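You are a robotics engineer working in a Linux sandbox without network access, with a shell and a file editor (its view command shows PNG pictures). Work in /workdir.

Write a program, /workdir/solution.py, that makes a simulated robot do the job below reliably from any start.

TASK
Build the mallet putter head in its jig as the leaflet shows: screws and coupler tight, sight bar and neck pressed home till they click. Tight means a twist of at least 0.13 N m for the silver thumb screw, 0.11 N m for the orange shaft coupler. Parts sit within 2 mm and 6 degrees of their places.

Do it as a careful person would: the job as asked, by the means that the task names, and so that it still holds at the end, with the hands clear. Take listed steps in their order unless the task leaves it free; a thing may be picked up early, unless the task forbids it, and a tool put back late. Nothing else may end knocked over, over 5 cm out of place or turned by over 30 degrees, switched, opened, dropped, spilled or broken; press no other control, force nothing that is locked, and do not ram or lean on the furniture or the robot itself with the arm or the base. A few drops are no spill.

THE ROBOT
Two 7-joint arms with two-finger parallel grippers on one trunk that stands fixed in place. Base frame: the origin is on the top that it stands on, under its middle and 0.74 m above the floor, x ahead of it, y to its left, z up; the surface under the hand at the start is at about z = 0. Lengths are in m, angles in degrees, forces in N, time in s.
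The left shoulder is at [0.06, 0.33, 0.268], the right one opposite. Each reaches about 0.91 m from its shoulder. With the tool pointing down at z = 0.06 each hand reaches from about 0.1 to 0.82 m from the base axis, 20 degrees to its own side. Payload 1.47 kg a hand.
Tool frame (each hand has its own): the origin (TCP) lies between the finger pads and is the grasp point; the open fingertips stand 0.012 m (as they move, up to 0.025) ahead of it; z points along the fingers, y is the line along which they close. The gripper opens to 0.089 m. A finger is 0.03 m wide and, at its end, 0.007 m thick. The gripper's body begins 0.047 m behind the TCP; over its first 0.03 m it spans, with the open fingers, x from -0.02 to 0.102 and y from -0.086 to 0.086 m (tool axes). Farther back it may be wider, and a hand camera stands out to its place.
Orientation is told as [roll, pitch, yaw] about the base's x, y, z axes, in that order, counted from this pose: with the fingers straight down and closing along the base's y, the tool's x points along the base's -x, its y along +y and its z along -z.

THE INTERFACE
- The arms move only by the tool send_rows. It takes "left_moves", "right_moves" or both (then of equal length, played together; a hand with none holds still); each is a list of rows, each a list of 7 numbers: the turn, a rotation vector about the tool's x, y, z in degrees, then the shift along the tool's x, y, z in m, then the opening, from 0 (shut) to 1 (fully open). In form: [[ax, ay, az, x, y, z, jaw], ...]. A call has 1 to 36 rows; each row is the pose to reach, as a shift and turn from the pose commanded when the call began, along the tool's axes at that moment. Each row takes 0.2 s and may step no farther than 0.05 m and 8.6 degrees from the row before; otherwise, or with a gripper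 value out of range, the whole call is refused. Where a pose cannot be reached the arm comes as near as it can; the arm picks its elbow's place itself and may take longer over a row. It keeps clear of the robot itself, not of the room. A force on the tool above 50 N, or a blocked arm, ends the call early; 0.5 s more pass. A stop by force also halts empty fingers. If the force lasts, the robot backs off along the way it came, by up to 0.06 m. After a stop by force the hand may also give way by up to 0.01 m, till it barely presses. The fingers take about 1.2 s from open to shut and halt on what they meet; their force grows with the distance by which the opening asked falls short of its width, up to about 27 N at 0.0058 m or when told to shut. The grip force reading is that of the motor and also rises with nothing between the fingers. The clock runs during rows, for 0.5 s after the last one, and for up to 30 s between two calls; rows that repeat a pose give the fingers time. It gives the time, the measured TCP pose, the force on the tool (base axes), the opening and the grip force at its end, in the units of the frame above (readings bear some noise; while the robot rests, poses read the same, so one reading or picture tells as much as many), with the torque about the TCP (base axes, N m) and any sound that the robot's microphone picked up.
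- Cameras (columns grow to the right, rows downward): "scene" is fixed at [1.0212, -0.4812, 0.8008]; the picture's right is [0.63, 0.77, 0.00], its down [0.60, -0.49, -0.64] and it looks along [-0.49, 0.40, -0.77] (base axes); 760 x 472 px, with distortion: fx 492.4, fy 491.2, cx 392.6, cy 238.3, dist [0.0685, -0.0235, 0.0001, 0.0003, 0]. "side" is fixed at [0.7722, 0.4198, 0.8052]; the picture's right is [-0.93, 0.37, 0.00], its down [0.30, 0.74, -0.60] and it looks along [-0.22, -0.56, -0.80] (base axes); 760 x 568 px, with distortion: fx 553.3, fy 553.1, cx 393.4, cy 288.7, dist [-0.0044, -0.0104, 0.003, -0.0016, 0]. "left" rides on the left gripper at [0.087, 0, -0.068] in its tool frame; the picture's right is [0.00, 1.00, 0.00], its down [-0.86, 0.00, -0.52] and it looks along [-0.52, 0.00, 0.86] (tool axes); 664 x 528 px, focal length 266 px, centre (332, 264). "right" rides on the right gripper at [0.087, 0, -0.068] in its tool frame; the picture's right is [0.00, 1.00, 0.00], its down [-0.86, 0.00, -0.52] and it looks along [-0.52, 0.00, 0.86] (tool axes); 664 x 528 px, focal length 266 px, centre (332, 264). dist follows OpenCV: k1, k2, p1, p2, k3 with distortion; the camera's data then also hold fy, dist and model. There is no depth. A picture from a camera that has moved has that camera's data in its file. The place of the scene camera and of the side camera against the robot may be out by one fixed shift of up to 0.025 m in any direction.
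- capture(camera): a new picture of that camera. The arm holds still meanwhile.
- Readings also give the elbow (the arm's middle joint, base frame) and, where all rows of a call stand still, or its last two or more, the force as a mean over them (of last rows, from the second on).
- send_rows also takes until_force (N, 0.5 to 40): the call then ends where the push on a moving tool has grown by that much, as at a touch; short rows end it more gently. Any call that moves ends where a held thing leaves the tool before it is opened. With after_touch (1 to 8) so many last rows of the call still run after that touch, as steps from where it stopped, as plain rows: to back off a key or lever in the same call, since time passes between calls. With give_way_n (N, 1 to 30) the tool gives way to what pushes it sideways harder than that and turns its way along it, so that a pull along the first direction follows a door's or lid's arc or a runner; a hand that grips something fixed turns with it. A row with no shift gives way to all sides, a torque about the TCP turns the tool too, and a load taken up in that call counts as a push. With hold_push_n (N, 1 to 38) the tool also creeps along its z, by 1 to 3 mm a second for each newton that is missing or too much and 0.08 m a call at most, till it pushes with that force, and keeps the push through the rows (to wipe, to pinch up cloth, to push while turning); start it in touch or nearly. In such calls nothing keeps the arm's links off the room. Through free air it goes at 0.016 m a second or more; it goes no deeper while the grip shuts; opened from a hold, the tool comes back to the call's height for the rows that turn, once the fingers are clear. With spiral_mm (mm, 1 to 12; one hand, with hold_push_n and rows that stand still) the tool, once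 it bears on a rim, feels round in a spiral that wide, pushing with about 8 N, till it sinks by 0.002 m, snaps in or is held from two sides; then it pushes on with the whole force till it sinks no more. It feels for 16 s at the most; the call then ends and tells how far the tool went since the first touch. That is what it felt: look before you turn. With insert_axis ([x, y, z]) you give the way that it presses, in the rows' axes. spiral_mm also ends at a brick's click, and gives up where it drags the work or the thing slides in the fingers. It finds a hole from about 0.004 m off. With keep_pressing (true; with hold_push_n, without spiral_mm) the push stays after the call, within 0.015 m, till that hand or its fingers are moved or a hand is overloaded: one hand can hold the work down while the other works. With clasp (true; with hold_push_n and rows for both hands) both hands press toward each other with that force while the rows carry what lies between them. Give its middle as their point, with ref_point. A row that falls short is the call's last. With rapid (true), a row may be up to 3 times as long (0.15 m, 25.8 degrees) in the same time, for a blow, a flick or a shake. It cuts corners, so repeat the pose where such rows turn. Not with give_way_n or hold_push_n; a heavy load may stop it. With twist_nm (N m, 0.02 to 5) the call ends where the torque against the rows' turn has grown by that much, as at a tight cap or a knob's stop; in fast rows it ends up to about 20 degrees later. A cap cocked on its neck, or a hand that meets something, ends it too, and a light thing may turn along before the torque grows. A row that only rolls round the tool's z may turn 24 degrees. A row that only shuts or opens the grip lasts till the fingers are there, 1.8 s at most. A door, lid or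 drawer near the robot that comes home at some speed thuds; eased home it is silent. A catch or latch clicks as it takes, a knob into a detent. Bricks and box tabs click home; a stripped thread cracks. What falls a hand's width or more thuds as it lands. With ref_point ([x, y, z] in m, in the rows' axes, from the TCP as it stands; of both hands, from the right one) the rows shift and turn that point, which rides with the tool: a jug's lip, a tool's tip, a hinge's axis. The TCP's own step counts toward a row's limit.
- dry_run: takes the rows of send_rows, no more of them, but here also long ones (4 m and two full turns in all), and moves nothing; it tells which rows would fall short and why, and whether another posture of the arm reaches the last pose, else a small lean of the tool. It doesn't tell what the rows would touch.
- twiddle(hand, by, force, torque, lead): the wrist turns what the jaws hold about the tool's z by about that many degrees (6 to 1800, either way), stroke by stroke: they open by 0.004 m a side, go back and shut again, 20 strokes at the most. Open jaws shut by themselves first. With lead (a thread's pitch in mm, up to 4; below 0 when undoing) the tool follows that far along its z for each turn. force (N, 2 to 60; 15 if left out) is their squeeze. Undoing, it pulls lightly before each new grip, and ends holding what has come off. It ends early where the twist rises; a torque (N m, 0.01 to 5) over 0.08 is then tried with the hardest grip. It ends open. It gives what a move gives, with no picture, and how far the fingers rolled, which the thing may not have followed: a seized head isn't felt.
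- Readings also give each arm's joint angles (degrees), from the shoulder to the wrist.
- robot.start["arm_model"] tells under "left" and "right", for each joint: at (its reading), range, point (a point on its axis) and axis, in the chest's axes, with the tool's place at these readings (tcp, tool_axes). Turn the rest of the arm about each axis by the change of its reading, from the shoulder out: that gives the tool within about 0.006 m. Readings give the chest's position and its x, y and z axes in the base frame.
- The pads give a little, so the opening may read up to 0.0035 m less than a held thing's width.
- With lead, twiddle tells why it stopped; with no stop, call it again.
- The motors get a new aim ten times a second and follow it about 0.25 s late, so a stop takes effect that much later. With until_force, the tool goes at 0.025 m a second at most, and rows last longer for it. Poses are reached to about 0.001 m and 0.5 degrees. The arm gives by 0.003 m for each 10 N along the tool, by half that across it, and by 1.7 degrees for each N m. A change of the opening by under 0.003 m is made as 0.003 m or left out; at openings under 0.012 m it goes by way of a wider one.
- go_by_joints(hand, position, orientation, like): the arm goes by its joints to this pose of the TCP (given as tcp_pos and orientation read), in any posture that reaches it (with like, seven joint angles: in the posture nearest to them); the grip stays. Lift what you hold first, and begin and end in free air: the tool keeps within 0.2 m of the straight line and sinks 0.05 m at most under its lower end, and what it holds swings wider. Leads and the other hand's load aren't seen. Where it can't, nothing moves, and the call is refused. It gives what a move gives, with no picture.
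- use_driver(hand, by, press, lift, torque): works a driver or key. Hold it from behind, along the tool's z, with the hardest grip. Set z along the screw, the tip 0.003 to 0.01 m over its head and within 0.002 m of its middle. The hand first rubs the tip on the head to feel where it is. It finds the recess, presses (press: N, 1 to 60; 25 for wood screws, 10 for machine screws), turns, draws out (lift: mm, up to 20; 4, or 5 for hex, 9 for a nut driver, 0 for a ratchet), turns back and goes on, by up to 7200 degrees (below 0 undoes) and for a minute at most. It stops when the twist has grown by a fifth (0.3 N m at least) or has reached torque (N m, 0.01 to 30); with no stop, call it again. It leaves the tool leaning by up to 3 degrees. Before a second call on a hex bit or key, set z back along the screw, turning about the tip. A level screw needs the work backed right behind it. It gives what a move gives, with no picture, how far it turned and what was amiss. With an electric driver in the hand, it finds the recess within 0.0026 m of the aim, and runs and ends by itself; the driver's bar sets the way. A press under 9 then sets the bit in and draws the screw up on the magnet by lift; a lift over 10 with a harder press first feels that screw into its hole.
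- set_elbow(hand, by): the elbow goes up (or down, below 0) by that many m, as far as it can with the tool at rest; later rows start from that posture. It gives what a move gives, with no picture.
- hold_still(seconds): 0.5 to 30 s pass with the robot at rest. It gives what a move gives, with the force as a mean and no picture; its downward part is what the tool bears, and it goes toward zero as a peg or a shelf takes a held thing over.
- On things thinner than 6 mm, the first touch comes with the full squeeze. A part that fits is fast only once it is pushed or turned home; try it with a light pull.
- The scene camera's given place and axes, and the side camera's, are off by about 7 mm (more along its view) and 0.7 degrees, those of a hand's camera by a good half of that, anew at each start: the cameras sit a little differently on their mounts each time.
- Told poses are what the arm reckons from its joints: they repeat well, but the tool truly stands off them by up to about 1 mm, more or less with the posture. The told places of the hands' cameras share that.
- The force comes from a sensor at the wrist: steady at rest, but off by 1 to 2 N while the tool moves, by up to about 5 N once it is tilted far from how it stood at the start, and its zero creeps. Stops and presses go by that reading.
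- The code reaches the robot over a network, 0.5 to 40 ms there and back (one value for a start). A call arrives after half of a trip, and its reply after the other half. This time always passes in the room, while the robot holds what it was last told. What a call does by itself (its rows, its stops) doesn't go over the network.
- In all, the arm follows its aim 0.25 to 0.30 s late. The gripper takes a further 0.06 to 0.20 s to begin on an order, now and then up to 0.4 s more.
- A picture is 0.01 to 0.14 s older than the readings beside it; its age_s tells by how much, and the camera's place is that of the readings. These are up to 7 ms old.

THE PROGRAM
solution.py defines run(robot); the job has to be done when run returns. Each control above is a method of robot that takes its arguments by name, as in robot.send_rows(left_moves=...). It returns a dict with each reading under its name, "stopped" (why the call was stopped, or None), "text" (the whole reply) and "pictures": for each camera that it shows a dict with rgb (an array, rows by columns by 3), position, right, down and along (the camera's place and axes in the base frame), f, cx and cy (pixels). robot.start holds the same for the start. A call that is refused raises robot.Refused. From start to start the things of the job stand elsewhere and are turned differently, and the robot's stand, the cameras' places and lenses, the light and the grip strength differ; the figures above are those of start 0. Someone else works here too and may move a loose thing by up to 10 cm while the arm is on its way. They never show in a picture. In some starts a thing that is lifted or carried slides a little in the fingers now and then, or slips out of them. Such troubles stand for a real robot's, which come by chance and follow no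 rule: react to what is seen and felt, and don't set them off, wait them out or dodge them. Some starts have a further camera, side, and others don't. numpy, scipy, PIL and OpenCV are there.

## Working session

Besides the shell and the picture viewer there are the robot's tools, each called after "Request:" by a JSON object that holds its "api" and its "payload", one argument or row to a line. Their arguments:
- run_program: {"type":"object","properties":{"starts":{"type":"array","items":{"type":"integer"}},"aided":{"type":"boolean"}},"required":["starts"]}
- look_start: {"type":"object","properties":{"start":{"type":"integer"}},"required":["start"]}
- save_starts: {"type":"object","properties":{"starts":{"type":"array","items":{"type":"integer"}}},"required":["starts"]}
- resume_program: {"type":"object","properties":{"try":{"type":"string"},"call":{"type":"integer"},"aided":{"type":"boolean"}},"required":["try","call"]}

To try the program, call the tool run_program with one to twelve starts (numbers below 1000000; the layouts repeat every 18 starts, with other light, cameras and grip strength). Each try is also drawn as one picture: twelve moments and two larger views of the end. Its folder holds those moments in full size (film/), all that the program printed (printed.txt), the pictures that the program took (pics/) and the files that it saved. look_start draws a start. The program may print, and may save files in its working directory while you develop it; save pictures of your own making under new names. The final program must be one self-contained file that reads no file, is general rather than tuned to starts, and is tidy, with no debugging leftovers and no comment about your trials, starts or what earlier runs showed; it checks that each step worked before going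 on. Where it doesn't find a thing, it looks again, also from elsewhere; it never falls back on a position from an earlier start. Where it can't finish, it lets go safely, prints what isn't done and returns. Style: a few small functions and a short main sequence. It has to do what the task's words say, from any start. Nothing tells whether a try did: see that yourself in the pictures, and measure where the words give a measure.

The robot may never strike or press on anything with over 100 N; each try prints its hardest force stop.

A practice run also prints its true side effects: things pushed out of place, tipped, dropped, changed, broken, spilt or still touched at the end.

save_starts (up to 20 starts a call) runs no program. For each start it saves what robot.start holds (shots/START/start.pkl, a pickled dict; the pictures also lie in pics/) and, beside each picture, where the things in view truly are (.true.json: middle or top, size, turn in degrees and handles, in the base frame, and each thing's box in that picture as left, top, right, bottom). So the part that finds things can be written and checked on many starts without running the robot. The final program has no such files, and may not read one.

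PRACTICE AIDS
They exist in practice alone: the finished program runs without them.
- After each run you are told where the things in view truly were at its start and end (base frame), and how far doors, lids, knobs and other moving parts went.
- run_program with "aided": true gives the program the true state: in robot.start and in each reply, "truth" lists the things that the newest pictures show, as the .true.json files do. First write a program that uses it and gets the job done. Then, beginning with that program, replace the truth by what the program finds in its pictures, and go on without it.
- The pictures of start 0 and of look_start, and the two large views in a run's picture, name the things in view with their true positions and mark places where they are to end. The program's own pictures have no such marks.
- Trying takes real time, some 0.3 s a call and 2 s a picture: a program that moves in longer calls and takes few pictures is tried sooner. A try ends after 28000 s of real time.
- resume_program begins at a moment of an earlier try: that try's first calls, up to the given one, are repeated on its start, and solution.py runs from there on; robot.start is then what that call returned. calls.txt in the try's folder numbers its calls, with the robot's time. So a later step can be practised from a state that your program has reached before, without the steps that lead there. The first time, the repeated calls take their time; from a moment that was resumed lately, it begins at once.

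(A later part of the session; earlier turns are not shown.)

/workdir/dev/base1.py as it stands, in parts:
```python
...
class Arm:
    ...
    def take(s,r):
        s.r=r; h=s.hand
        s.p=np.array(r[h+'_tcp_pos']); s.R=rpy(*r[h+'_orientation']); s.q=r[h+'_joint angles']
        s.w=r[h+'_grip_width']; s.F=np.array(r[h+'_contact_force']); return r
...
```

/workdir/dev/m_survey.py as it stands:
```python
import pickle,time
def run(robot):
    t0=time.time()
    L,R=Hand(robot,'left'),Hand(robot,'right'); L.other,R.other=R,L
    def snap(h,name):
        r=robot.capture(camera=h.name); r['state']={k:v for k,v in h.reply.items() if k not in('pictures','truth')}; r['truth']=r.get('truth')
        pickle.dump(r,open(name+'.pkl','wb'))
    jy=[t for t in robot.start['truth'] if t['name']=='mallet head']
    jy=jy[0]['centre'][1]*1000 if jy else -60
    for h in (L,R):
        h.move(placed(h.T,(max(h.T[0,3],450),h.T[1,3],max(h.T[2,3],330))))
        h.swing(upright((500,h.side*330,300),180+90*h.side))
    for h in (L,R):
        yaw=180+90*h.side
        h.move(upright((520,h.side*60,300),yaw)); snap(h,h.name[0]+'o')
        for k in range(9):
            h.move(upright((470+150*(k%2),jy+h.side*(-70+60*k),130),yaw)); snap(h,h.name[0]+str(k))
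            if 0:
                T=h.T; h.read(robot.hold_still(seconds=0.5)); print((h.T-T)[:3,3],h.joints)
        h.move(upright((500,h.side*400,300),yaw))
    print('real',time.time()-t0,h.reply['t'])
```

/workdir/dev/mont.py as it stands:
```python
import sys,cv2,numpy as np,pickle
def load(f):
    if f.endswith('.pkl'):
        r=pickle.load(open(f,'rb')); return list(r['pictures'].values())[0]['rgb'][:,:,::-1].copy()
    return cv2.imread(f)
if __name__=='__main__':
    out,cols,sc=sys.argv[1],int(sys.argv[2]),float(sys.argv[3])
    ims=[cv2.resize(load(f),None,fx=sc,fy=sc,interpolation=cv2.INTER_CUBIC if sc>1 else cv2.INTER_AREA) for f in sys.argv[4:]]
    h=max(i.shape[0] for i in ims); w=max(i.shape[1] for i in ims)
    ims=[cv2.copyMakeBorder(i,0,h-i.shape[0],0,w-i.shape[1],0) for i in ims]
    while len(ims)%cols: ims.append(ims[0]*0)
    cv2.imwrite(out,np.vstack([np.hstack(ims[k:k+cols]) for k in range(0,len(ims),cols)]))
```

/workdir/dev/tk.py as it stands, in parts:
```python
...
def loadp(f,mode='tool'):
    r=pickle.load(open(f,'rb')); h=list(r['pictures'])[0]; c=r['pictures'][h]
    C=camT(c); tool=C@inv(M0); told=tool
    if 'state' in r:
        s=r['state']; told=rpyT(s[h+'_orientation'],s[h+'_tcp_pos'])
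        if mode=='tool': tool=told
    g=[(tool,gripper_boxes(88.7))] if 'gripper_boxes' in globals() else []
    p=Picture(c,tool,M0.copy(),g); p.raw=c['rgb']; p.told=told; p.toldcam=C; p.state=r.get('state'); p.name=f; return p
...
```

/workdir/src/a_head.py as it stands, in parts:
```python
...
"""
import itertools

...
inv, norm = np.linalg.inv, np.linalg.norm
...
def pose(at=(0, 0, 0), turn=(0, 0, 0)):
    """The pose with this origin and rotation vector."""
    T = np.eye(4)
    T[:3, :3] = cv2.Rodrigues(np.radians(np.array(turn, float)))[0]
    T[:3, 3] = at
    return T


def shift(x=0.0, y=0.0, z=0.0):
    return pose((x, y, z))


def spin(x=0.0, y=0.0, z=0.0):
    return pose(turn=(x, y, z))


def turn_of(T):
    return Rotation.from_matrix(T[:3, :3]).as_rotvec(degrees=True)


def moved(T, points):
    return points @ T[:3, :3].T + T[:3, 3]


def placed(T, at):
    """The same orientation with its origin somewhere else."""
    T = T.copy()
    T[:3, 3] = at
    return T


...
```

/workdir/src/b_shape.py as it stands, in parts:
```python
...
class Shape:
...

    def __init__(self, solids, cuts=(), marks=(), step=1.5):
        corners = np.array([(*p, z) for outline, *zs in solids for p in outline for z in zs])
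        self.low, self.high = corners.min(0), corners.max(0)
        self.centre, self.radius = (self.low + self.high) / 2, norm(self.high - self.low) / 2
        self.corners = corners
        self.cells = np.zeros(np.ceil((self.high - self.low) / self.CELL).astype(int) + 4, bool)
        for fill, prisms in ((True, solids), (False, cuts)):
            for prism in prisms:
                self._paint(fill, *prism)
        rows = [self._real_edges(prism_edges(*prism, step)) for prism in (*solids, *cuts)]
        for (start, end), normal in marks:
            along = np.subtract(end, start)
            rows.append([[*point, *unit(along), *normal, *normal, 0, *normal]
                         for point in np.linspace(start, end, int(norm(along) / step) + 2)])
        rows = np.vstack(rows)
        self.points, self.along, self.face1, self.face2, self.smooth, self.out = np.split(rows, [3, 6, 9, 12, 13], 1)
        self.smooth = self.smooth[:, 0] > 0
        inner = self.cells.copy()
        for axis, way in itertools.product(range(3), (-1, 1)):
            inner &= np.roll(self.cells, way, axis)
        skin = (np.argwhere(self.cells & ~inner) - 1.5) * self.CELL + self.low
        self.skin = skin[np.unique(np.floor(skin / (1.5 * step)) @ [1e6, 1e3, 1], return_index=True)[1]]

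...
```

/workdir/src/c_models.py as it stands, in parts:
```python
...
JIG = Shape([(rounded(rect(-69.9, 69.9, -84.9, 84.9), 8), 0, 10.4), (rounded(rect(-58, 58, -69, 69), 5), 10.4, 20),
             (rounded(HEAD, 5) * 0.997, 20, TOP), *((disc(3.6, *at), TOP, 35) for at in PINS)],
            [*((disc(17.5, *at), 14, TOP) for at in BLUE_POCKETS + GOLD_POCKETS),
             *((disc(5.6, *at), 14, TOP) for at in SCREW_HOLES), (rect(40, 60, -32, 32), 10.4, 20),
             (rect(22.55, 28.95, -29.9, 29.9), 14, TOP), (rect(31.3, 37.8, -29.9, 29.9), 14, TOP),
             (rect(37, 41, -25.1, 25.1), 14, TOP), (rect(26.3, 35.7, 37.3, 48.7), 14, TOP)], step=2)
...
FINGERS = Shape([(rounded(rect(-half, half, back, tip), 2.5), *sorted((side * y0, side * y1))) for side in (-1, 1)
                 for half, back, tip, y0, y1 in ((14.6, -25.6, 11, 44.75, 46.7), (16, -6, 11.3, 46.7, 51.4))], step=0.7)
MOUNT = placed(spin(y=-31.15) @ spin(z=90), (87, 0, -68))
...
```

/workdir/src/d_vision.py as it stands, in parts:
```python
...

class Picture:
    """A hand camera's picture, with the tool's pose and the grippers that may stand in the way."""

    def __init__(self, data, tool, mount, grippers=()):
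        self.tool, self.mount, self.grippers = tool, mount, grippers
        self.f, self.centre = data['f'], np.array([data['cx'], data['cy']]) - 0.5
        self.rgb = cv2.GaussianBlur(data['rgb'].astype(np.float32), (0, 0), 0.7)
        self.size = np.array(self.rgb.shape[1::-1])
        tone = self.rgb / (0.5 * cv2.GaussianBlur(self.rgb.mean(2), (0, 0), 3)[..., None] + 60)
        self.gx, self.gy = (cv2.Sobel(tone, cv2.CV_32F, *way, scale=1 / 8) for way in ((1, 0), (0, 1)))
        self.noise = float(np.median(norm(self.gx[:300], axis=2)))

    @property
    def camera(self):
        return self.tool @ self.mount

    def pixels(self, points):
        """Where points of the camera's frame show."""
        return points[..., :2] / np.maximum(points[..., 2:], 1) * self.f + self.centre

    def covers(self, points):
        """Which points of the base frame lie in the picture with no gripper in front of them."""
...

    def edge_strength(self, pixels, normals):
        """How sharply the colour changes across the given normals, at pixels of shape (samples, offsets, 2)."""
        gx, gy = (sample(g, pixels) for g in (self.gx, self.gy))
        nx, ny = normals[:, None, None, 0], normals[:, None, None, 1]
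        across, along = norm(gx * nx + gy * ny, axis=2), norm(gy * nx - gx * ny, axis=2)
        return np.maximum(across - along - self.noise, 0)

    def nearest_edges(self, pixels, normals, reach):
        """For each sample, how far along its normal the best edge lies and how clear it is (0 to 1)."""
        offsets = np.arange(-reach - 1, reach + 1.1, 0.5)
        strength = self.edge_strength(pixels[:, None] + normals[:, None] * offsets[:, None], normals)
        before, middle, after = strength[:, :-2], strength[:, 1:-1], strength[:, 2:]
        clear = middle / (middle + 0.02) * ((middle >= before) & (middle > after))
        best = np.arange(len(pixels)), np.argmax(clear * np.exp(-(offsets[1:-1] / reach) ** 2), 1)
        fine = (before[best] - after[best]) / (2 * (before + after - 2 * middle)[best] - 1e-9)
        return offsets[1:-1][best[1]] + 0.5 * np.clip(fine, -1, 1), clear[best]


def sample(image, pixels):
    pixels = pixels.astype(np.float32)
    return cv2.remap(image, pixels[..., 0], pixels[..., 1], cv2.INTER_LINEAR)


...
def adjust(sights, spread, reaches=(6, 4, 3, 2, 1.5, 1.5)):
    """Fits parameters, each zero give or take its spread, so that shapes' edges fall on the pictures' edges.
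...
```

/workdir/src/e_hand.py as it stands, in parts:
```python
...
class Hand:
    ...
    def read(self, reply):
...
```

Request:
{"api": "run_program", "payload": {
  "starts": [3,4,5,7,9,10,11,14],
  "aided": true
}}

```text
start 3: the program ran to its end; ended at 49 s after 46 calls; force stops 0; side effects: none; picture: runs/006_start3/film.png
truly, at the start (base frame, m): gold putter weight middle [0.456, -0.27, 0.008], turned 36.0 degrees; gold putter weight middle [0.474, -0.341, 0.017], turned 52.0 degrees; blue putter weight middle [0.526, -0.326, 0.017], turned -38.0 degrees; blue putter weight middle [0.676, -0.231, 0.008], turned 59.0 degrees; white face insert middle [0.613, -0.374, 0.008], turned -27.0 degrees; red damper strip middle [0.622, -0.306, 0.017], turned -167.0 degrees; green crown plate middle [0.503, -0.142, 0.023], turned -120.0 degrees; black ferrule middle [0.593, 0.351, 0.018], turned 27.0 degrees; silver thumb screw middle [0.487, 0.172, 0.019], turned -47.0 degrees; silver thumb screw middle [0.619, 0.2, 0.019], turned 102.0 degrees; white sight bar middle [0.493, 0.375, 0.006], turned -82.0 degrees; gray putter neck middle [0.506, 0.246, 0.05], turned 98.0 degrees; orange shaft coupler middle [0.59, 0.159, 0.019], turned 142.0 degrees; putter neck board middle [0.539, 0.251, 0.012], turned 98.0 degrees; putter leaflet middle [0.261, 0.069, 0.133], turned 100.0 degrees; mallet head middle [0.527, 0.04, 0.023], turned 90.0 degrees
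truly, at the end (base frame, m): gold putter weight middle [0.456, -0.27, 0.008], turned 36.0 degrees; gold putter weight middle [0.474, -0.341, 0.017], turned 52.0 degrees; blue putter weight middle [0.526, -0.326, 0.017], turned -38.0 degrees; blue putter weight middle [0.676, -0.231, 0.008], turned 59.0 degrees; white face insert middle [0.613, -0.374, 0.008], turned -27.0 degrees; red damper strip middle [0.622, -0.306, 0.017], turned -167.0 degrees; green crown plate middle [0.503, -0.142, 0.023], turned -120.0 degrees; black ferrule middle [0.593, 0.351, 0.018], turned 27.0 degrees; silver thumb screw middle [0.487, 0.172, 0.019], turned -47.0 degrees; silver thumb screw middle [0.619, 0.2, 0.019], turned 102.0 degrees; white sight bar middle [0.493, 0.375, 0.006], turned -82.0 degrees; gray putter neck middle [0.506, 0.246, 0.05], turned 98.0 degrees; orange shaft coupler middle [0.59, 0.159, 0.019], turned 142.0 degrees; putter neck board middle [0.539, 0.251, 0.012], turned 98.0 degrees; putter weight board middle [0.558, -0.215, 0.008], turned 90.0 degrees
real 100.30586886405945 48.5

start 4: the program ran to its end; ended at 51 s after 46 calls; force stops 0; side effects: none; picture: runs/006_start4/film.png
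truly, at the start (base frame, m): gold putter weight middle [0.435, -0.18, 0.008], turned -66.0 degrees; gold putter weight middle [0.631, -0.148, 0.017], turned -93.0 degrees; blue putter weight middle [0.648, -0.18, 0.008], turned 67.0 degrees; blue putter weight middle [0.6, -0.246, 0.017], turned 163.0 degrees; white face insert middle [0.613, -0.081, 0.017], turned 88.0 degrees; red damper strip middle [0.519, -0.246, 0.017], turned -139.0 degrees; green crown plate middle [0.501, 0.001, 0.021], turned -100.0 degrees; black ferrule middle [0.585, 0.379, 0.018], turned 70.0 degrees; silver thumb screw middle [0.566, 0.238, 0.007], turned -124.0 degrees; silver thumb screw middle [0.574, 0.498, 0.007], turned -66.0 degrees; white sight bar middle [0.608, 0.344, 0.015], turned 80.0 degrees; gray putter neck middle [0.537, 0.362, 0.05], turned 80.0 degrees; orange shaft coupler middle [0.524, 0.326, 0.019], turned 25.0 degrees; mallet head middle [0.527, 0.14, 0.023], turned 90.0 degrees; putter neck board middle [0.57, 0.356, 0.012], turned 80.0 degrees; putter jig middle [0.53, 0.14, 0.01], turned 90.0 degrees
truly, at the end (base frame, m): gold putter weight middle [0.435, -0.18, 0.008], turned -66.0 degrees; gold putter weight middle [0.631, -0.148, 0.017], turned -93.0 degrees; blue putter weight middle [0.648, -0.18, 0.008], turned 67.0 degrees; blue putter weight middle [0.6, -0.246, 0.017], turned 163.0 degrees; white face insert middle [0.613, -0.081, 0.017], turned 88.0 degrees; red damper strip middle [0.519, -0.246, 0.017], turned -139.0 degrees; green crown plate middle [0.501, 0.001, 0.021], turned -100.0 degrees; black ferrule middle [0.585, 0.379, 0.018], turned 70.0 degrees; silver thumb screw middle [0.566, 0.238, 0.007], turned -124.0 degrees;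 silver thumb screw middle [0.574, 0.498, 0.007], turned -66.0 degrees; white sight bar middle [0.608, 0.344, 0.015], turned 80.0 degrees; gray putter neck middle [0.537, 0.362, 0.05], turned 80.0 degrees; orange shaft coupler middle [0.524, 0.326, 0.019], turned 25.0 degrees; putter neck board middle [0.57, 0.356, 0.012], turned 80.0 degrees; mallet head middle [0.527, 0.14, 0.023], turned 90.0 degrees; putter jig middle [0.53, 0.14, 0.01], turned 90.0 degrees
real 102.63892579078674 51.2

start 5: the program ran to its end; ended at 51 s after 46 calls; force stops 0; side effects: none; picture: runs/006_start5/film.png
truly, at the start (base frame, m): gold putter weight middle [0.43, -0.093, 0.017], turned 6.0 degrees; gold putter weight middle [0.57, -0.235, 0.017], turned 133.0 degrees; blue putter weight middle [0.444, -0.278, 0.008], turned 175.0 degrees; blue putter weight middle [0.422, -0.203, 0.017], turned 112.0 degrees; white face insert middle [0.613, -0.118, 0.008], turned -73.0 degrees; red damper strip middle [0.542, -0.116, 0.017], turned -90.0 degrees; green crown plate middle [0.438, 0.008, 0.021], turned -75.0 degrees; black ferrule middle [0.524, 0.474, 0.007], turned 172.0 degrees; silver thumb screw middle [0.447, 0.525, 0.01], turned 66.0 degrees; silver thumb screw middle [0.551, 0.295, 0.019], turned 32.0 degrees; white sight bar middle [0.572, 0.375, 0.015], turned -27.0 degrees; gray putter neck middle [0.465, 0.361, 0.05], turned 81.0 degrees; orange shaft coupler middle [0.475, 0.403, 0.018], turned 164.0 degrees; putter leaflet middle [0.226, 0.02, 0.133], turned 99.0 degrees; mallet head middle [0.477, 0.14, 0.023], turned 90.0 degrees; putter jig middle [0.48, 0.14, 0.01], turned 90.0 degrees
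truly, at the end (base frame, m): gold putter weight middle [0.43, -0.093, 0.017], turned 6.0 degrees; gold putter weight middle [0.57, -0.235, 0.017], turned 133.0 degrees; blue putter weight middle [0.444, -0.278, 0.008], turned 175.0 degrees; blue putter weight middle [0.422, -0.203, 0.017], turned 112.0 degrees; white face insert middle [0.613, -0.118, 0.008], turned -73.0 degrees; red damper strip middle [0.542, -0.116, 0.017], turned -90.0 degrees; green crown plate middle [0.438, 0.008, 0.021], turned -75.0 degrees; black ferrule middle [0.524, 0.474, 0.007], turned 172.0 degrees; silver thumb screw middle [0.447, 0.525, 0.01], turned 66.0 degrees; silver thumb screw middle [0.551, 0.295, 0.019], turned 32.0 degrees; white sight bar middle [0.572, 0.375, 0.015], turned -27.0 degrees; gray putter neck middle [0.465, 0.361, 0.05], turned 81.0 degrees; orange shaft coupler middle [0.475, 0.403, 0.018], turned 164.0 degrees; putter neck board middle [0.498, 0.356, 0.012], turned 81.0 degrees; mallet head middle [0.477, 0.14, 0.023], turned 90.0 degrees; putter jig middle [0.48, 0.14, 0.01], turned 90.0 degrees
real 91.61017489433289 51.4

start 7: the program ran to its end; ended at 53 s after 46 calls; force stops 0; side effects: none; picture: runs/006_start7/film.png
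truly, at the start (base frame, m): gold putter weight middle [0.626, -0.185, 0.017], turned 38.0 degrees; gold putter weight middle [0.455, -0.23, 0.008], turned 59.0 degrees; blue putter weight middle [0.53, -0.251, 0.017], turned 139.0 degrees; blue putter weight middle [0.629, -0.084, 0.017], turned -20.0 degrees; white face insert middle [0.645, -0.025, 0.015], turned -159.0 degrees; red damper strip middle [0.647, -0.254, 0.014], turned -19.0 degrees; green crown plate middle [0.458, -0.027, 0.017], turned -162.0 degrees; black ferrule middle [0.462, 0.354, 0.007], turned 82.0 degrees; silver thumb screw middle [0.585, 0.451, 0.019], turned -59.0 degrees; silver thumb screw middle [0.478, 0.425, 0.019], turned 34.0 degrees; white sight bar middle [0.586, 0.39, 0.015], turned -30.0 degrees; gray putter neck middle [0.518, 0.364, 0.05], turned 90.0 degrees; orange shaft coupler middle [0.509, 0.257, 0.014], turned -61.0 degrees; putter leaflet middle [0.258, 0.196, 0.133], turned 92.0 degrees; putter weight board middle [0.55, -0.12, 0.008], turned 90.0 degrees; mallet head middle [0.527, 0.14, 0.023], turned 90.0 degrees
truly, at the end (base frame, m): gold putter weight middle [0.626, -0.185, 0.017], turned 38.0 degrees; gold putter weight middle [0.455, -0.23, 0.008], turned 59.0 degrees; blue putter weight middle [0.53, -0.251, 0.017], turned 139.0 degrees; blue putter weight middle [0.629, -0.084, 0.017], turned -20.0 degrees; white face insert middle [0.645, -0.025, 0.015], turned -159.0 degrees; red damper strip middle [0.647, -0.254, 0.014], turned -19.0 degrees; green crown plate middle [0.458, -0.027, 0.017], turned -162.0 degrees; black ferrule middle [0.462, 0.354, 0.007], turned 82.0 degrees; silver thumb screw middle [0.585, 0.451, 0.019], turned -59.0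 degrees; silver thumb screw middle [0.478, 0.425, 0.019], turned 34.0 degrees; white sight bar middle [0.586, 0.39, 0.015], turned -30.0 degrees; gray putter neck middle [0.518, 0.364, 0.05], turned 90.0 degrees; orange shaft coupler middle [0.509, 0.257, 0.014], turned -61.0 degrees; putter neck board middle [0.551, 0.364, 0.012], turned 90.0 degrees; putter leaflet middle [0.258, 0.196, 0.133], turned 92.0 degrees; mallet head middle [0.527, 0.14, 0.023], turned 90.0 degrees
real 105.52213454246521 52.7

start 9: the program ran to its end; ended at 51 s after 46 calls; force stops 0; side effects: none; picture: runs/006_start9/film.png
truly, at the start (base frame, m): gold putter weight middle [0.537, -0.461, 0.017], turned 45.0 degrees; gold putter weight middle [0.452, -0.419, 0.017], turned 76.0 degrees; blue putter weight middle [0.487, -0.451, 0.017], turned 141.0 degrees; blue putter weight middle [0.384, -0.377, 0.008], turned -179.0 degrees; white face insert middle [0.591, -0.262, 0.017], turned 103.0 degrees; red damper strip middle [0.532, -0.377, 0.017], turned 81.0 degrees; green crown plate middle [0.453, -0.257, 0.023], turned -2.0 degrees; black ferrule middle [0.472, 0.208, 0.018], turned -87.0 degrees; silver thumb screw middle [0.579, 0.287, 0.014], turned 83.0 degrees; silver thumb screw middle [0.58, 0.221, 0.01], turned 76.0 degrees; white sight bar middle [0.54, 0.16, 0.015], turned 90.0 degrees; gray putter neck middle [0.467, 0.165, 0.05], turned 90.0 degrees; orange shaft coupler middle [0.533, 0.276, 0.013], turned 47.0 degrees; putter leaflet middle [0.189, 0.02, 0.133], turned 87.0 degrees; mallet head middle [0.477, -0.06, 0.023], turned 90.0 degrees; putter weight board middle [0.503, -0.329, 0.008], turned 84.0 degrees
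truly, at the end (base frame, m): gold putter weight middle [0.537, -0.461, 0.017], turned 45.0 degrees; gold putter weight middle [0.452, -0.419, 0.017], turned 76.0 degrees; blue putter weight middle [0.487, -0.451, 0.017], turned 141.0 degrees; blue putter weight middle [0.384, -0.377, 0.008], turned -179.0 degrees; white face insert middle [0.591, -0.262, 0.017], turned 103.0 degrees; red damper strip middle [0.532, -0.377, 0.017], turned 81.0 degrees; green crown plate middle [0.453, -0.257, 0.023], turned -2.0 degrees; black ferrule middle [0.472, 0.208, 0.018], turned -87.0 degrees; silver thumb screw middle [0.579, 0.287, 0.014], turned 83.0 degrees; silver thumb screw middle [0.58, 0.221, 0.01], turned 76.0 degrees; white sight bar middle [0.54, 0.16, 0.015], turned 90.0 degrees; gray putter neck middle [0.467, 0.165, 0.05], turned 90.0 degrees; orange shaft coupler middle [0.533, 0.276, 0.013], turned 47.0 degrees; putter weight board middle [0.503, -0.329, 0.008], turned 84.0 degrees; putter neck board middle [0.5, 0.165, 0.012], turned 90.0 degrees; mallet head middle [0.477, -0.06, 0.023], turned 90.0 degrees
real 93.04354763031006 50.7

start 10: the program ran to its end; ended at 50 s after 46 calls; force stops 0; side effects: none; picture: runs/006_start10/film.png
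truly, at the start (base frame, m): gold putter weight middle [0.649, -0.406, 0.008], turned 112.0 degrees; gold putter weight middle [0.527, -0.463, 0.017], turned -137.0 degrees; blue putter weight middle [0.464, -0.351, 0.017], turned 98.0 degrees; blue putter weight middle [0.59, -0.454, 0.017], turned -76.0 degrees; white face insert middle [0.56, -0.29, 0.017], turned -75.0 degrees; red damper strip middle [0.641, -0.233, 0.008], turned -88.0 degrees; green crown plate middle [0.462, -0.257, 0.019], turned -39.0 degrees; black ferrule middle [0.485, 0.07, 0.018], turned -41.0 degrees; silver thumb screw middle [0.589, 0.252, 0.019], turned -16.0 degrees; silver thumb screw middle [0.577, 0.215, 0.019], turned -126.0 degrees; white sight bar middle [0.448, 0.202, 0.006], turned 173.0 degrees; gray putter neck middle [0.517, 0.165, 0.05], turned 90.0 degrees; orange shaft coupler middle [0.64, 0.224, 0.009], turned 8.0 degrees; putter leaflet middle [0.239, -0.116, 0.133], turned 90.0 degrees; mallet head middle [0.527, -0.06, 0.023], turned 90.0 degrees; putter jig middle [0.53, -0.06, 0.01], turned 90.0 degrees
truly, at the end (base frame, m): gold putter weight middle [0.649, -0.406, 0.008], turned 112.0 degrees; gold putter weight middle [0.527, -0.463, 0.017], turned -137.0 degrees; blue putter weight middle [0.464, -0.351, 0.017], turned 98.0 degrees; blue putter weight middle [0.59, -0.454, 0.017], turned -76.0 degrees; white face insert middle [0.56, -0.29, 0.017], turned -75.0 degrees; red damper strip middle [0.641, -0.233, 0.008], turned -88.0 degrees; green crown plate middle [0.462, -0.257, 0.019], turned -39.0 degrees; black ferrule middle [0.485, 0.07, 0.018], turned -41.0 degrees; silver thumb screw middle [0.589, 0.252, 0.019], turned -16.0 degrees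; silver thumb screw middle [0.577, 0.215, 0.019], turned -126.0 degrees; white sight bar middle [0.448, 0.202, 0.006], turned 173.0 degrees; gray putter neck middle [0.517, 0.165, 0.05], turned 90.0 degrees; orange shaft coupler middle [0.64, 0.224, 0.009], turned 8.0 degrees; putter weight board middle [0.538, -0.331, 0.008], turned 86.0 degrees; putter neck board middle [0.55, 0.165, 0.012], turned 90.0 degrees; putter leaflet middle [0.239, -0.116, 0.133], turned 90.0 degrees
real 90.86763620376587 50.2

start 11: the program ran to its end; ended at 50 s after 46 calls; force stops 0; side effects: none; picture: runs/006_start11/film.png
truly, at the start (base frame, m): gold putter weight middle [0.664, -0.24, 0.008], turned 118.0 degrees; gold putter weight middle [0.596, -0.346, 0.017], turned 73.0 degrees; blue putter weight middle [0.644, -0.356, 0.008], turned 33.0 degrees; blue putter weight middle [0.472, -0.308, 0.017], turned 154.0 degrees; white face insert middle [0.604, -0.183, 0.017], turned 90.0 degrees; red damper strip middle [0.527, -0.343, 0.017], turned -3.0 degrees; green crown plate middle [0.484, -0.174, 0.022], turned -171.0 degrees; black ferrule middle [0.563, 0.296, 0.018], turned 169.0 degrees; silver thumb screw middle [0.554, 0.221, 0.019], turned -125.0 degrees; silver thumb screw middle [0.521, 0.292, 0.019], turned -70.0 degrees; white sight bar middle [0.47, 0.21, 0.013], turned 55.0 degrees; gray putter neck middle [0.522, 0.257, 0.05], turned 85.0 degrees; orange shaft coupler middle [0.497, 0.35, 0.019], turned -39.0 degrees; putter leaflet middle [0.248, 0.039, 0.133], turned 90.0 degrees; putter weight board middle [0.548, -0.228, 0.008], turned 90.0 degrees; mallet head middle [0.527, 0.04, 0.023], turned 90.0 degrees
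truly, at the end (base frame, m): gold putter weight middle [0.664, -0.24, 0.008], turned 118.0 degrees; gold putter weight middle [0.596, -0.346, 0.017], turned 73.0 degrees; blue putter weight middle [0.644, -0.356, 0.008], turned 33.0 degrees; blue putter weight middle [0.472, -0.308, 0.017], turned 154.0 degrees; white face insert middle [0.604, -0.183, 0.017], turned 90.0 degrees; red damper strip middle [0.527, -0.343, 0.017], turned -3.0 degrees; green crown plate middle [0.484, -0.174, 0.022], turned -171.0 degrees; black ferrule middle [0.563, 0.296, 0.018], turned 169.0 degrees; silver thumb screw middle [0.554, 0.221, 0.019], turned -125.0 degrees; silver thumb screw middle [0.521, 0.292, 0.019], turned -70.0 degrees; white sight bar middle [0.47, 0.21, 0.013], turned 55.0 degrees; gray putter neck middle [0.522, 0.257, 0.05], turned 85.0 degrees; orange shaft coupler middle [0.497, 0.35, 0.019], turned -39.0 degrees; putter neck board middle [0.555, 0.254, 0.012], turned 85.0 degrees; putter weight board middle [0.548, -0.228, 0.008], turned 90.0 degrees
real 93.48732137680054 50.3

start 14: the program ran to its end; ended at 51 s after 46 calls; force stops 0; side effects: none; picture: runs/006_start14/film.png
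truly, at the start (base frame, m): gold putter weight middle [0.576, -0.382, 0.017], turned 136.0 degrees; gold putter weight middle [0.478, -0.358, 0.017], turned 101.0 degrees; blue putter weight middle [0.448, -0.391, 0.008], turned -94.0 degrees; blue putter weight middle [0.557, -0.283, 0.017], turned 88.0 degrees; white face insert middle [0.526, -0.406, 0.016], turned 119.0 degrees; red damper strip middle [0.606, -0.315, 0.017], turned 88.0 degrees; green crown plate middle [0.553, -0.18, 0.022], turned 176.0 degrees; black ferrule middle [0.555, 0.144, 0.018], turned -118.0 degrees; silver thumb screw middle [0.65, 0.348, 0.007], turned -147.0 degrees; silver thumb screw middle [0.601, 0.112, 0.019], turned -175.0 degrees; white sight bar middle [0.626, 0.167, 0.015], turned -94.0 degrees; gray putter neck middle [0.52, 0.206, 0.05], turned 89.0 degrees; orange shaft coupler middle [0.588, 0.233, 0.019], turned -89.0 degrees; putter leaflet middle [0.296, 0.094, 0.133], turned 101.0 degrees; mallet head middle [0.527, -0.01, 0.023], turned 90.0 degrees; putter jig middle [0.53, -0.01, 0.01], turned 90.0 degrees
truly, at the end (base frame, m): gold putter weight middle [0.576, -0.382, 0.017], turned 136.0 degrees; gold putter weight middle [0.478, -0.358, 0.017], turned 101.0 degrees; blue putter weight middle [0.448, -0.391, 0.008], turned -94.0 degrees; blue putter weight middle [0.557, -0.283, 0.017], turned 88.0 degrees; white face insert middle [0.526, -0.406, 0.016], turned 119.0 degrees; red damper strip middle [0.606, -0.315, 0.017], turned 88.0 degrees; green crown plate middle [0.553, -0.18, 0.022], turned 176.0 degrees; black ferrule middle [0.555, 0.144, 0.018], turned -118.0 degrees; silver thumb screw middle [0.65, 0.348, 0.007], turned -147.0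 degrees; silver thumb screw middle [0.601, 0.112, 0.019], turned -175.0 degrees; white sight bar middle [0.626, 0.167, 0.015], turned -94.0 degrees; gray putter neck middle [0.52, 0.206, 0.05], turned 89.0 degrees; orange shaft coupler middle [0.588, 0.233, 0.019], turned -89.0 degrees; putter weight board middle [0.552, -0.268, 0.008], turned 88.0 degrees; putter neck board middle [0.554, 0.205, 0.012], turned 89.0 degrees; putter leaflet middle [0.296, 0.094, 0.133], turned 101.0 degrees
real 100.85724949836731 51.0
```

```bash
cd /workdir; ls -l --time-style=full-iso runs/006_*/lo.pkl | awk '{print $7,$9}'; cd runs/005_start16; python3 ../../dev/mont.py ../../v/a.png 4 0.72 lo.pkl l1.pkl l4.pkl l5.pkl ro.pkl r2.pkl r5.pkl r8.pkl
```

```text
12:05:19.982394759 runs/006_start10/lo.pkl
12:05:13.212482253 runs/006_start11/lo.pkl
12:04:24.949287460 runs/006_start14/lo.pkl
12:04:26.768288851 runs/006_start3/lo.pkl
12:04:24.663919667 runs/006_start4/lo.pkl
12:05:18.060305434 runs/006_start5/lo.pkl
12:04:29.658603989 runs/006_start7/lo.pkl
12:05:09.873634032 runs/006_start9/lo.pkl
```

View /workdir/v/a.png

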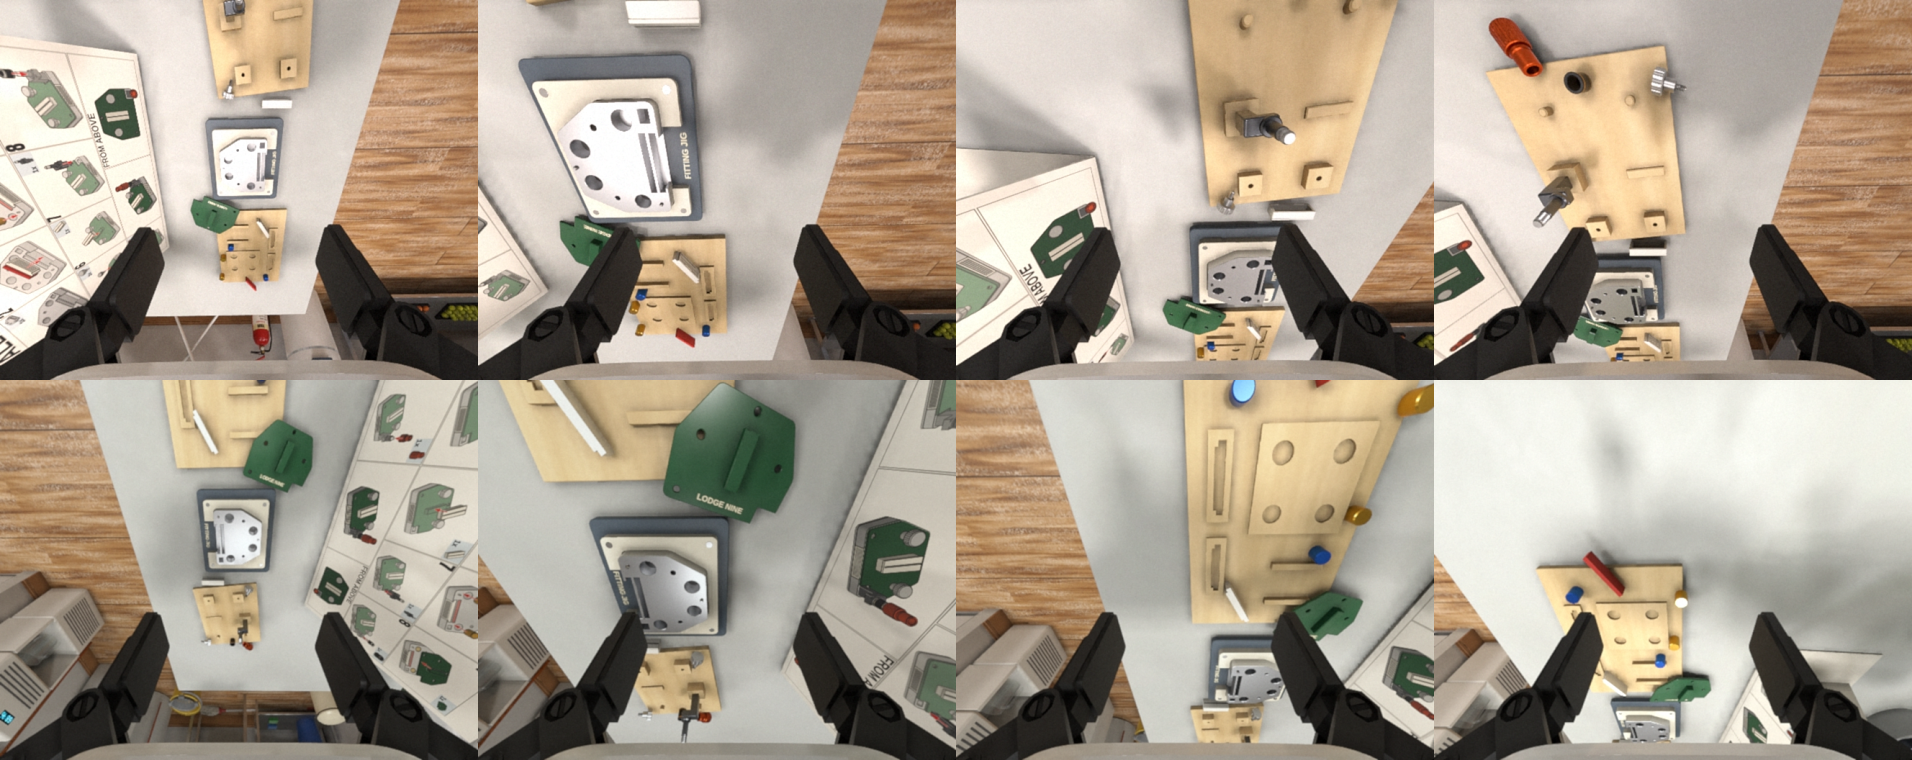

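```bash
cd /workdir
python3 - <<'EOF'
import re
s=open('src/d_vision.py').read()
a=s.index("        self.rgb = cv2.Gauss"); b=s.index("    @property\n    def camera")
s=s[:a]+'''        rgb = cv2.GaussianBlur(data['rgb'].astype(np.float32), (0, 0), 0.7)
        self.rgb, self.size = rgb.astype(np.uint8), np.array(rgb.shape[1::-1])
        tone = rgb / (0.5 * cv2.GaussianBlur(rgb.mean(2), (0, 0), 3)[..., None] + 60)
        self.gx, self.gy = (cv2.Sobel(tone, cv2.CV_32F, *way, scale=1000).astype(np.int16) for way in ((1, 0), (0, 1)))
        self.noise = float(np.median(norm(self.gx[:300:2, ::2], axis=2)))

'''+s[b:]
a=s.index("    def edge_strength"); b=s.index("    def nearest_edges")
s=s[:a]+'''    @functools.cached_property
    def edge_maps(self):
        """For each of eight directions, how near a clear edge across it lies to each pixel (0 to 255)."""
        gx, gy = self.gx.astype(np.float32), self.gy.astype(np.float32)
        xx, yy, xy = (np.einsum('ijk,ijk->ij', a, b) for a, b in ((gx, gx), (gy, gy), (gx, gy)))
        strength = np.maximum(np.sqrt(xx + yy) - 2 * self.noise, 0)
        direction = np.round(np.arctan2(2 * xy, xx - yy) * 4 / np.pi).astype(int) % 8
        clear = 255 * strength / (strength + 2 * FAINT)
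        maps = [cv2.dilate(clear * (direction == k), np.ones((3, 3))) for k in range(8)]
        maps = [np.maximum(maps[k], 0.7 * np.maximum(maps[k - 1], maps[k - 7])) for k in range(8)]
        return np.uint8([np.maximum(cv2.blur(m, (3, 3)) - 0.5 * cv2.blur(m, (21, 21)), 0) for m in maps])

    def edge_strength(self, pixels, normals):
        """How sharply the colour changes across the given normals, at pixels of shape (samples, offsets, 2)."""
        gx, gy = (sample(g, pixels) for g in (self.gx, self.gy))
        nx, ny = normals[:, None, None, 0], normals[:, None, None, 1]
        across, along = norm(gx * nx + gy * ny, axis=2), norm(gy * nx - gx * ny, axis=2)
        return np.maximum(across - along - self.noise, 0)

    def match(self, shape, poses, offsets):
        """A quick score of the shape's edges for each of the poses (rows), shifted by each offset (columns)."""
        T, some = inv(self.camera) @ poses, shape.few
        R, at = T[:, :3, :3], T[:, None, :3, 3]
        ways = -at @ R - shape.points[some]
        front1, front2 = (np.einsum('hnk,nk->hn', ways, face[some]) > 0 for face in (shape.face1, shape.face2))
        shows = np.where(shape.smooth[some], front1 != front2, front1 | front2)
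        index = some[np.argsort(~shows, axis=1, kind='stable')[:, :shape.matched]]
        points = shape.points[index] @ R.transpose(0, 2, 1) + at
        pixels = self.pixels(points)
        along = self.pixels(points + shape.along[index] @ R.transpose(0, 2, 1)) - pixels
        direction = np.round(np.arctan2(along[..., 1], along[..., 0]) * 8 / np.pi + 4).astype(int) % 8
        middle = points.mean((0, 1))
        shifts = self.pixels(middle + offsets @ self.camera[:3, :3]) - self.pixels(middle)
        width, height = self.size
        inside = ((pixels > 0) & (pixels < self.size - 1)).all(2)
        first = np.int32(np.round(pixels) @ [1, width] + direction * width * height)
        values = self.edge_maps.take(first[..., None] + np.int32(np.round(shifts) @ [1, width]), mode='clip')
        return (values * inside[..., None]).sum(1, dtype=np.int32) / (255 * shape.matched)

'''+s[b:]
s=s.replace("middle + 0.02","middle + FAINT").replace("class Picture:","FAINT = 160\n\n\nclass Picture:")
open('src/d_vision.py','w').write(s)
s=open('src/a_head.py').read().replace("import itertools","import functools\nimport itertools"); open('src/a_head.py','w').write(s)
s=open('src/b_shape.py').read()
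s=s.replace("def __init__(self, solids, cuts=(), marks=(), step=1.5):","def __init__(self, solids, cuts=(), marks=(), step=1.5, matched=60):")
s=s.replace("        inner = self.cells.copy()","""        order = np.random.default_rng(0).permutation(len(rows))
        self.few, self.matched = order[:np.searchsorted(np.cumsum(~self.smooth[order]), 2.5 * matched)], matched
        inner = self.cells.copy()""")
open('src/b_shape.py','w').write(s)
EOF
cat > src/f_find.py <<'EOF'

# -------------------------------------------------------------------------------------------------------- finding

def grid(*axes):
    return np.stack(np.meshgrid(*axes, indexing='ij'), -1).reshape(-1, len(axes))


def span(half, step):
    return np.arange(-(half // step), half // step + 1) * step


def nudged(T, centre, x):
    """The pose shifted by x[:3] and turned by x[3:] about a point of its own, along the base's axes."""
    turn = pose(turn=x[3:6]) @ T
    return placed(turn, moved(T, centre) + x[:3] - turn[:3, :3] @ centre)


def refine(shape, T, pictures, others=(), spread=(3, 3, 3, 8, 8, 8), reaches=(6, 4, 3, 2, 1.5)):
    """The pose near T at which the shape fits the pictures best, and the share of its edges that is found there."""
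    views = [(p, inv(p.camera)) for p in pictures]
    x, found = adjust(lambda x: [(p, shape, C @ U, others) for U in [nudged(T, shape.centre, x)] for p, C in views],
                      spread, reaches)
    found = np.concatenate(found)
    return nudged(T, shape.centre, x), found.sum() / (len(found) + 10)


def guesses(shape, rests, at, offsets, pictures, yaw_step, count=2):
    """For each way of resting, the best few (score, pose) with the shape's middle at one of the offsets from at."""
    yaws = np.array([pose(at, (0, 0, yaw)) for yaw in np.arange(0, 360, yaw_step)])
    for rest in rests:
        poses = yaws @ rest @ pose(-shape.centre)
        scores = np.mean([p.match(shape, poses, offsets) for p in pictures], 0)
        best = scores.max(1)
        peaks = np.flatnonzero((best >= np.roll(best, 1)) & (best >= np.roll(best, -1)))
        for k in peaks[np.argsort(-best[peaks])][:count]:
            yield best[k], pose(offsets[scores[k].argmax()]) @ poses[k]


def calibrate_by_fingers(picture):
    """The camera's true place on its hand, from the open fingers in one of its pictures."""
    picture.grippers, grippers = (), picture.grippers
    best = []
    for depth in span(16, 4):
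        T = picture.tool @ pose(depth * MOUNT[:3, 2]) @ spin(x=90)
        offsets = grid(span(14, 1), span(14, 1), [0]) @ picture.camera[:3, :3].T
        scores = picture.match(FINGERS, T[None], offsets)[0]
        best.append((scores.max(), pose(offsets[scores.argmax()]) @ T))
    fits = [refine(FINGERS, T, [picture], spread=(3, 3, 3, 0.3, 0.3, 0.3))
            for _, T in sorted(best, key=lambda b: -b[0])[:3]]
    T, score = max(fits, key=lambda fit: fit[1])
    picture.grippers = grippers
    return spin(x=90) @ inv(T) @ picture.camera, score

EOF
cat > dev/g5.py <<'EOF'
exec(open('/workdir/dev/tk.py').read())
import time,json,os
K=pickle.load(open('dev/mounts.pkl','rb'))
for k,f in (('l2','runs/004_start2/jl1.pkl'),('r2','runs/004_start2/jr0.pkl'),('r0','runs/002_start0/j0.pkl')):
    t=time.time(); M,s=calibrate_by_fingers(loadp(f)); D=inv(K[k])@M; print(k,M[:3,3]-K[k][:3,3],turn_of(D),round(s,2),round(time.time()-t,2))
K['l0']=calibrate_by_fingers(loadp('runs/003_start0/coup160.pkl'))[0]
for d in sorted(glob.glob('runs/00[56]_*')):
    n=int(d.split('start')[1])
    for h in 'lr':
        P=[loadp(f'{d}/{h}{k}.pkl') for k in ('o',0,1,2,3)]
        M,s=calibrate_by_fingers(P[0]); M1=M
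        tr=[t for f in glob.glob(f'shots/{n}/pics/*true.json') for t in json.load(open(f))['things'] if t['name']=='mallet head'][0]['centre']
        T0=shift(tr[0]*1e3+3,tr[1]*1e3,0); F=[loadp(f'{d}/{h}{k}.pkl') for k in ('o',7,8)]
        for p in F: p.grippers=(); p.mount=M
        for p in P: p.mount=M
        def sights(x):
            m=inv(M@pose(x[:3],x[3:6])); T=T0@pose(x[6:9],(0,0,x[9]))
            return [(p,JIG,m@inv(p.tool)@T,()) for p in P]+[(p,FINGERS,m@spin(x=90),()) for p in F]
        x,f=adjust(sights,[1,1,1,.3,.3,.3,3,3,2,1])
        M=M@pose(x[:3],x[3:6]); K[h+str(n)]=M; K['jig'+h+str(n)]=T0@pose(x[6:9],(0,0,x[9]))
        print(n,h,round(s,2),M[:3,3]-MOUNT[:3,3],turn_of(inv(MOUNT)@M),'change',x[:6],'jig',x[6:],np.array([a.mean() for a in f]))
pickle.dump(K,open('dev/mounts.pkl','wb'))
EOF
python3 dev/g5.py
```

```text
Traceback (most recent call last):
  File "/workdir/dev/g5.py", line 5, in <module>
    t=time.time(); M,s=calibrate_by_fingers(loadp(f)); D=inv(K[k])@M; print(k,M[:3,3]-K[k][:3,3],turn_of(D),round(s,2),round(time.time()-t,2))
                       ~~~~~~~~~~~~~~~~~~~~^^^^^^^^^^
  File "/workdir/src/f_find.py", line 45, in calibrate_by_fingers
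    offsets = grid(span(14, 1), span(14, 1), [0]) @ picture.camera[:3, :3].T
              ~~~~^^^^^^^^^^^^^^^^^^^^^^^^^^^^^^^
TypeError: grid() missing 1 required positional argument: 's'
```

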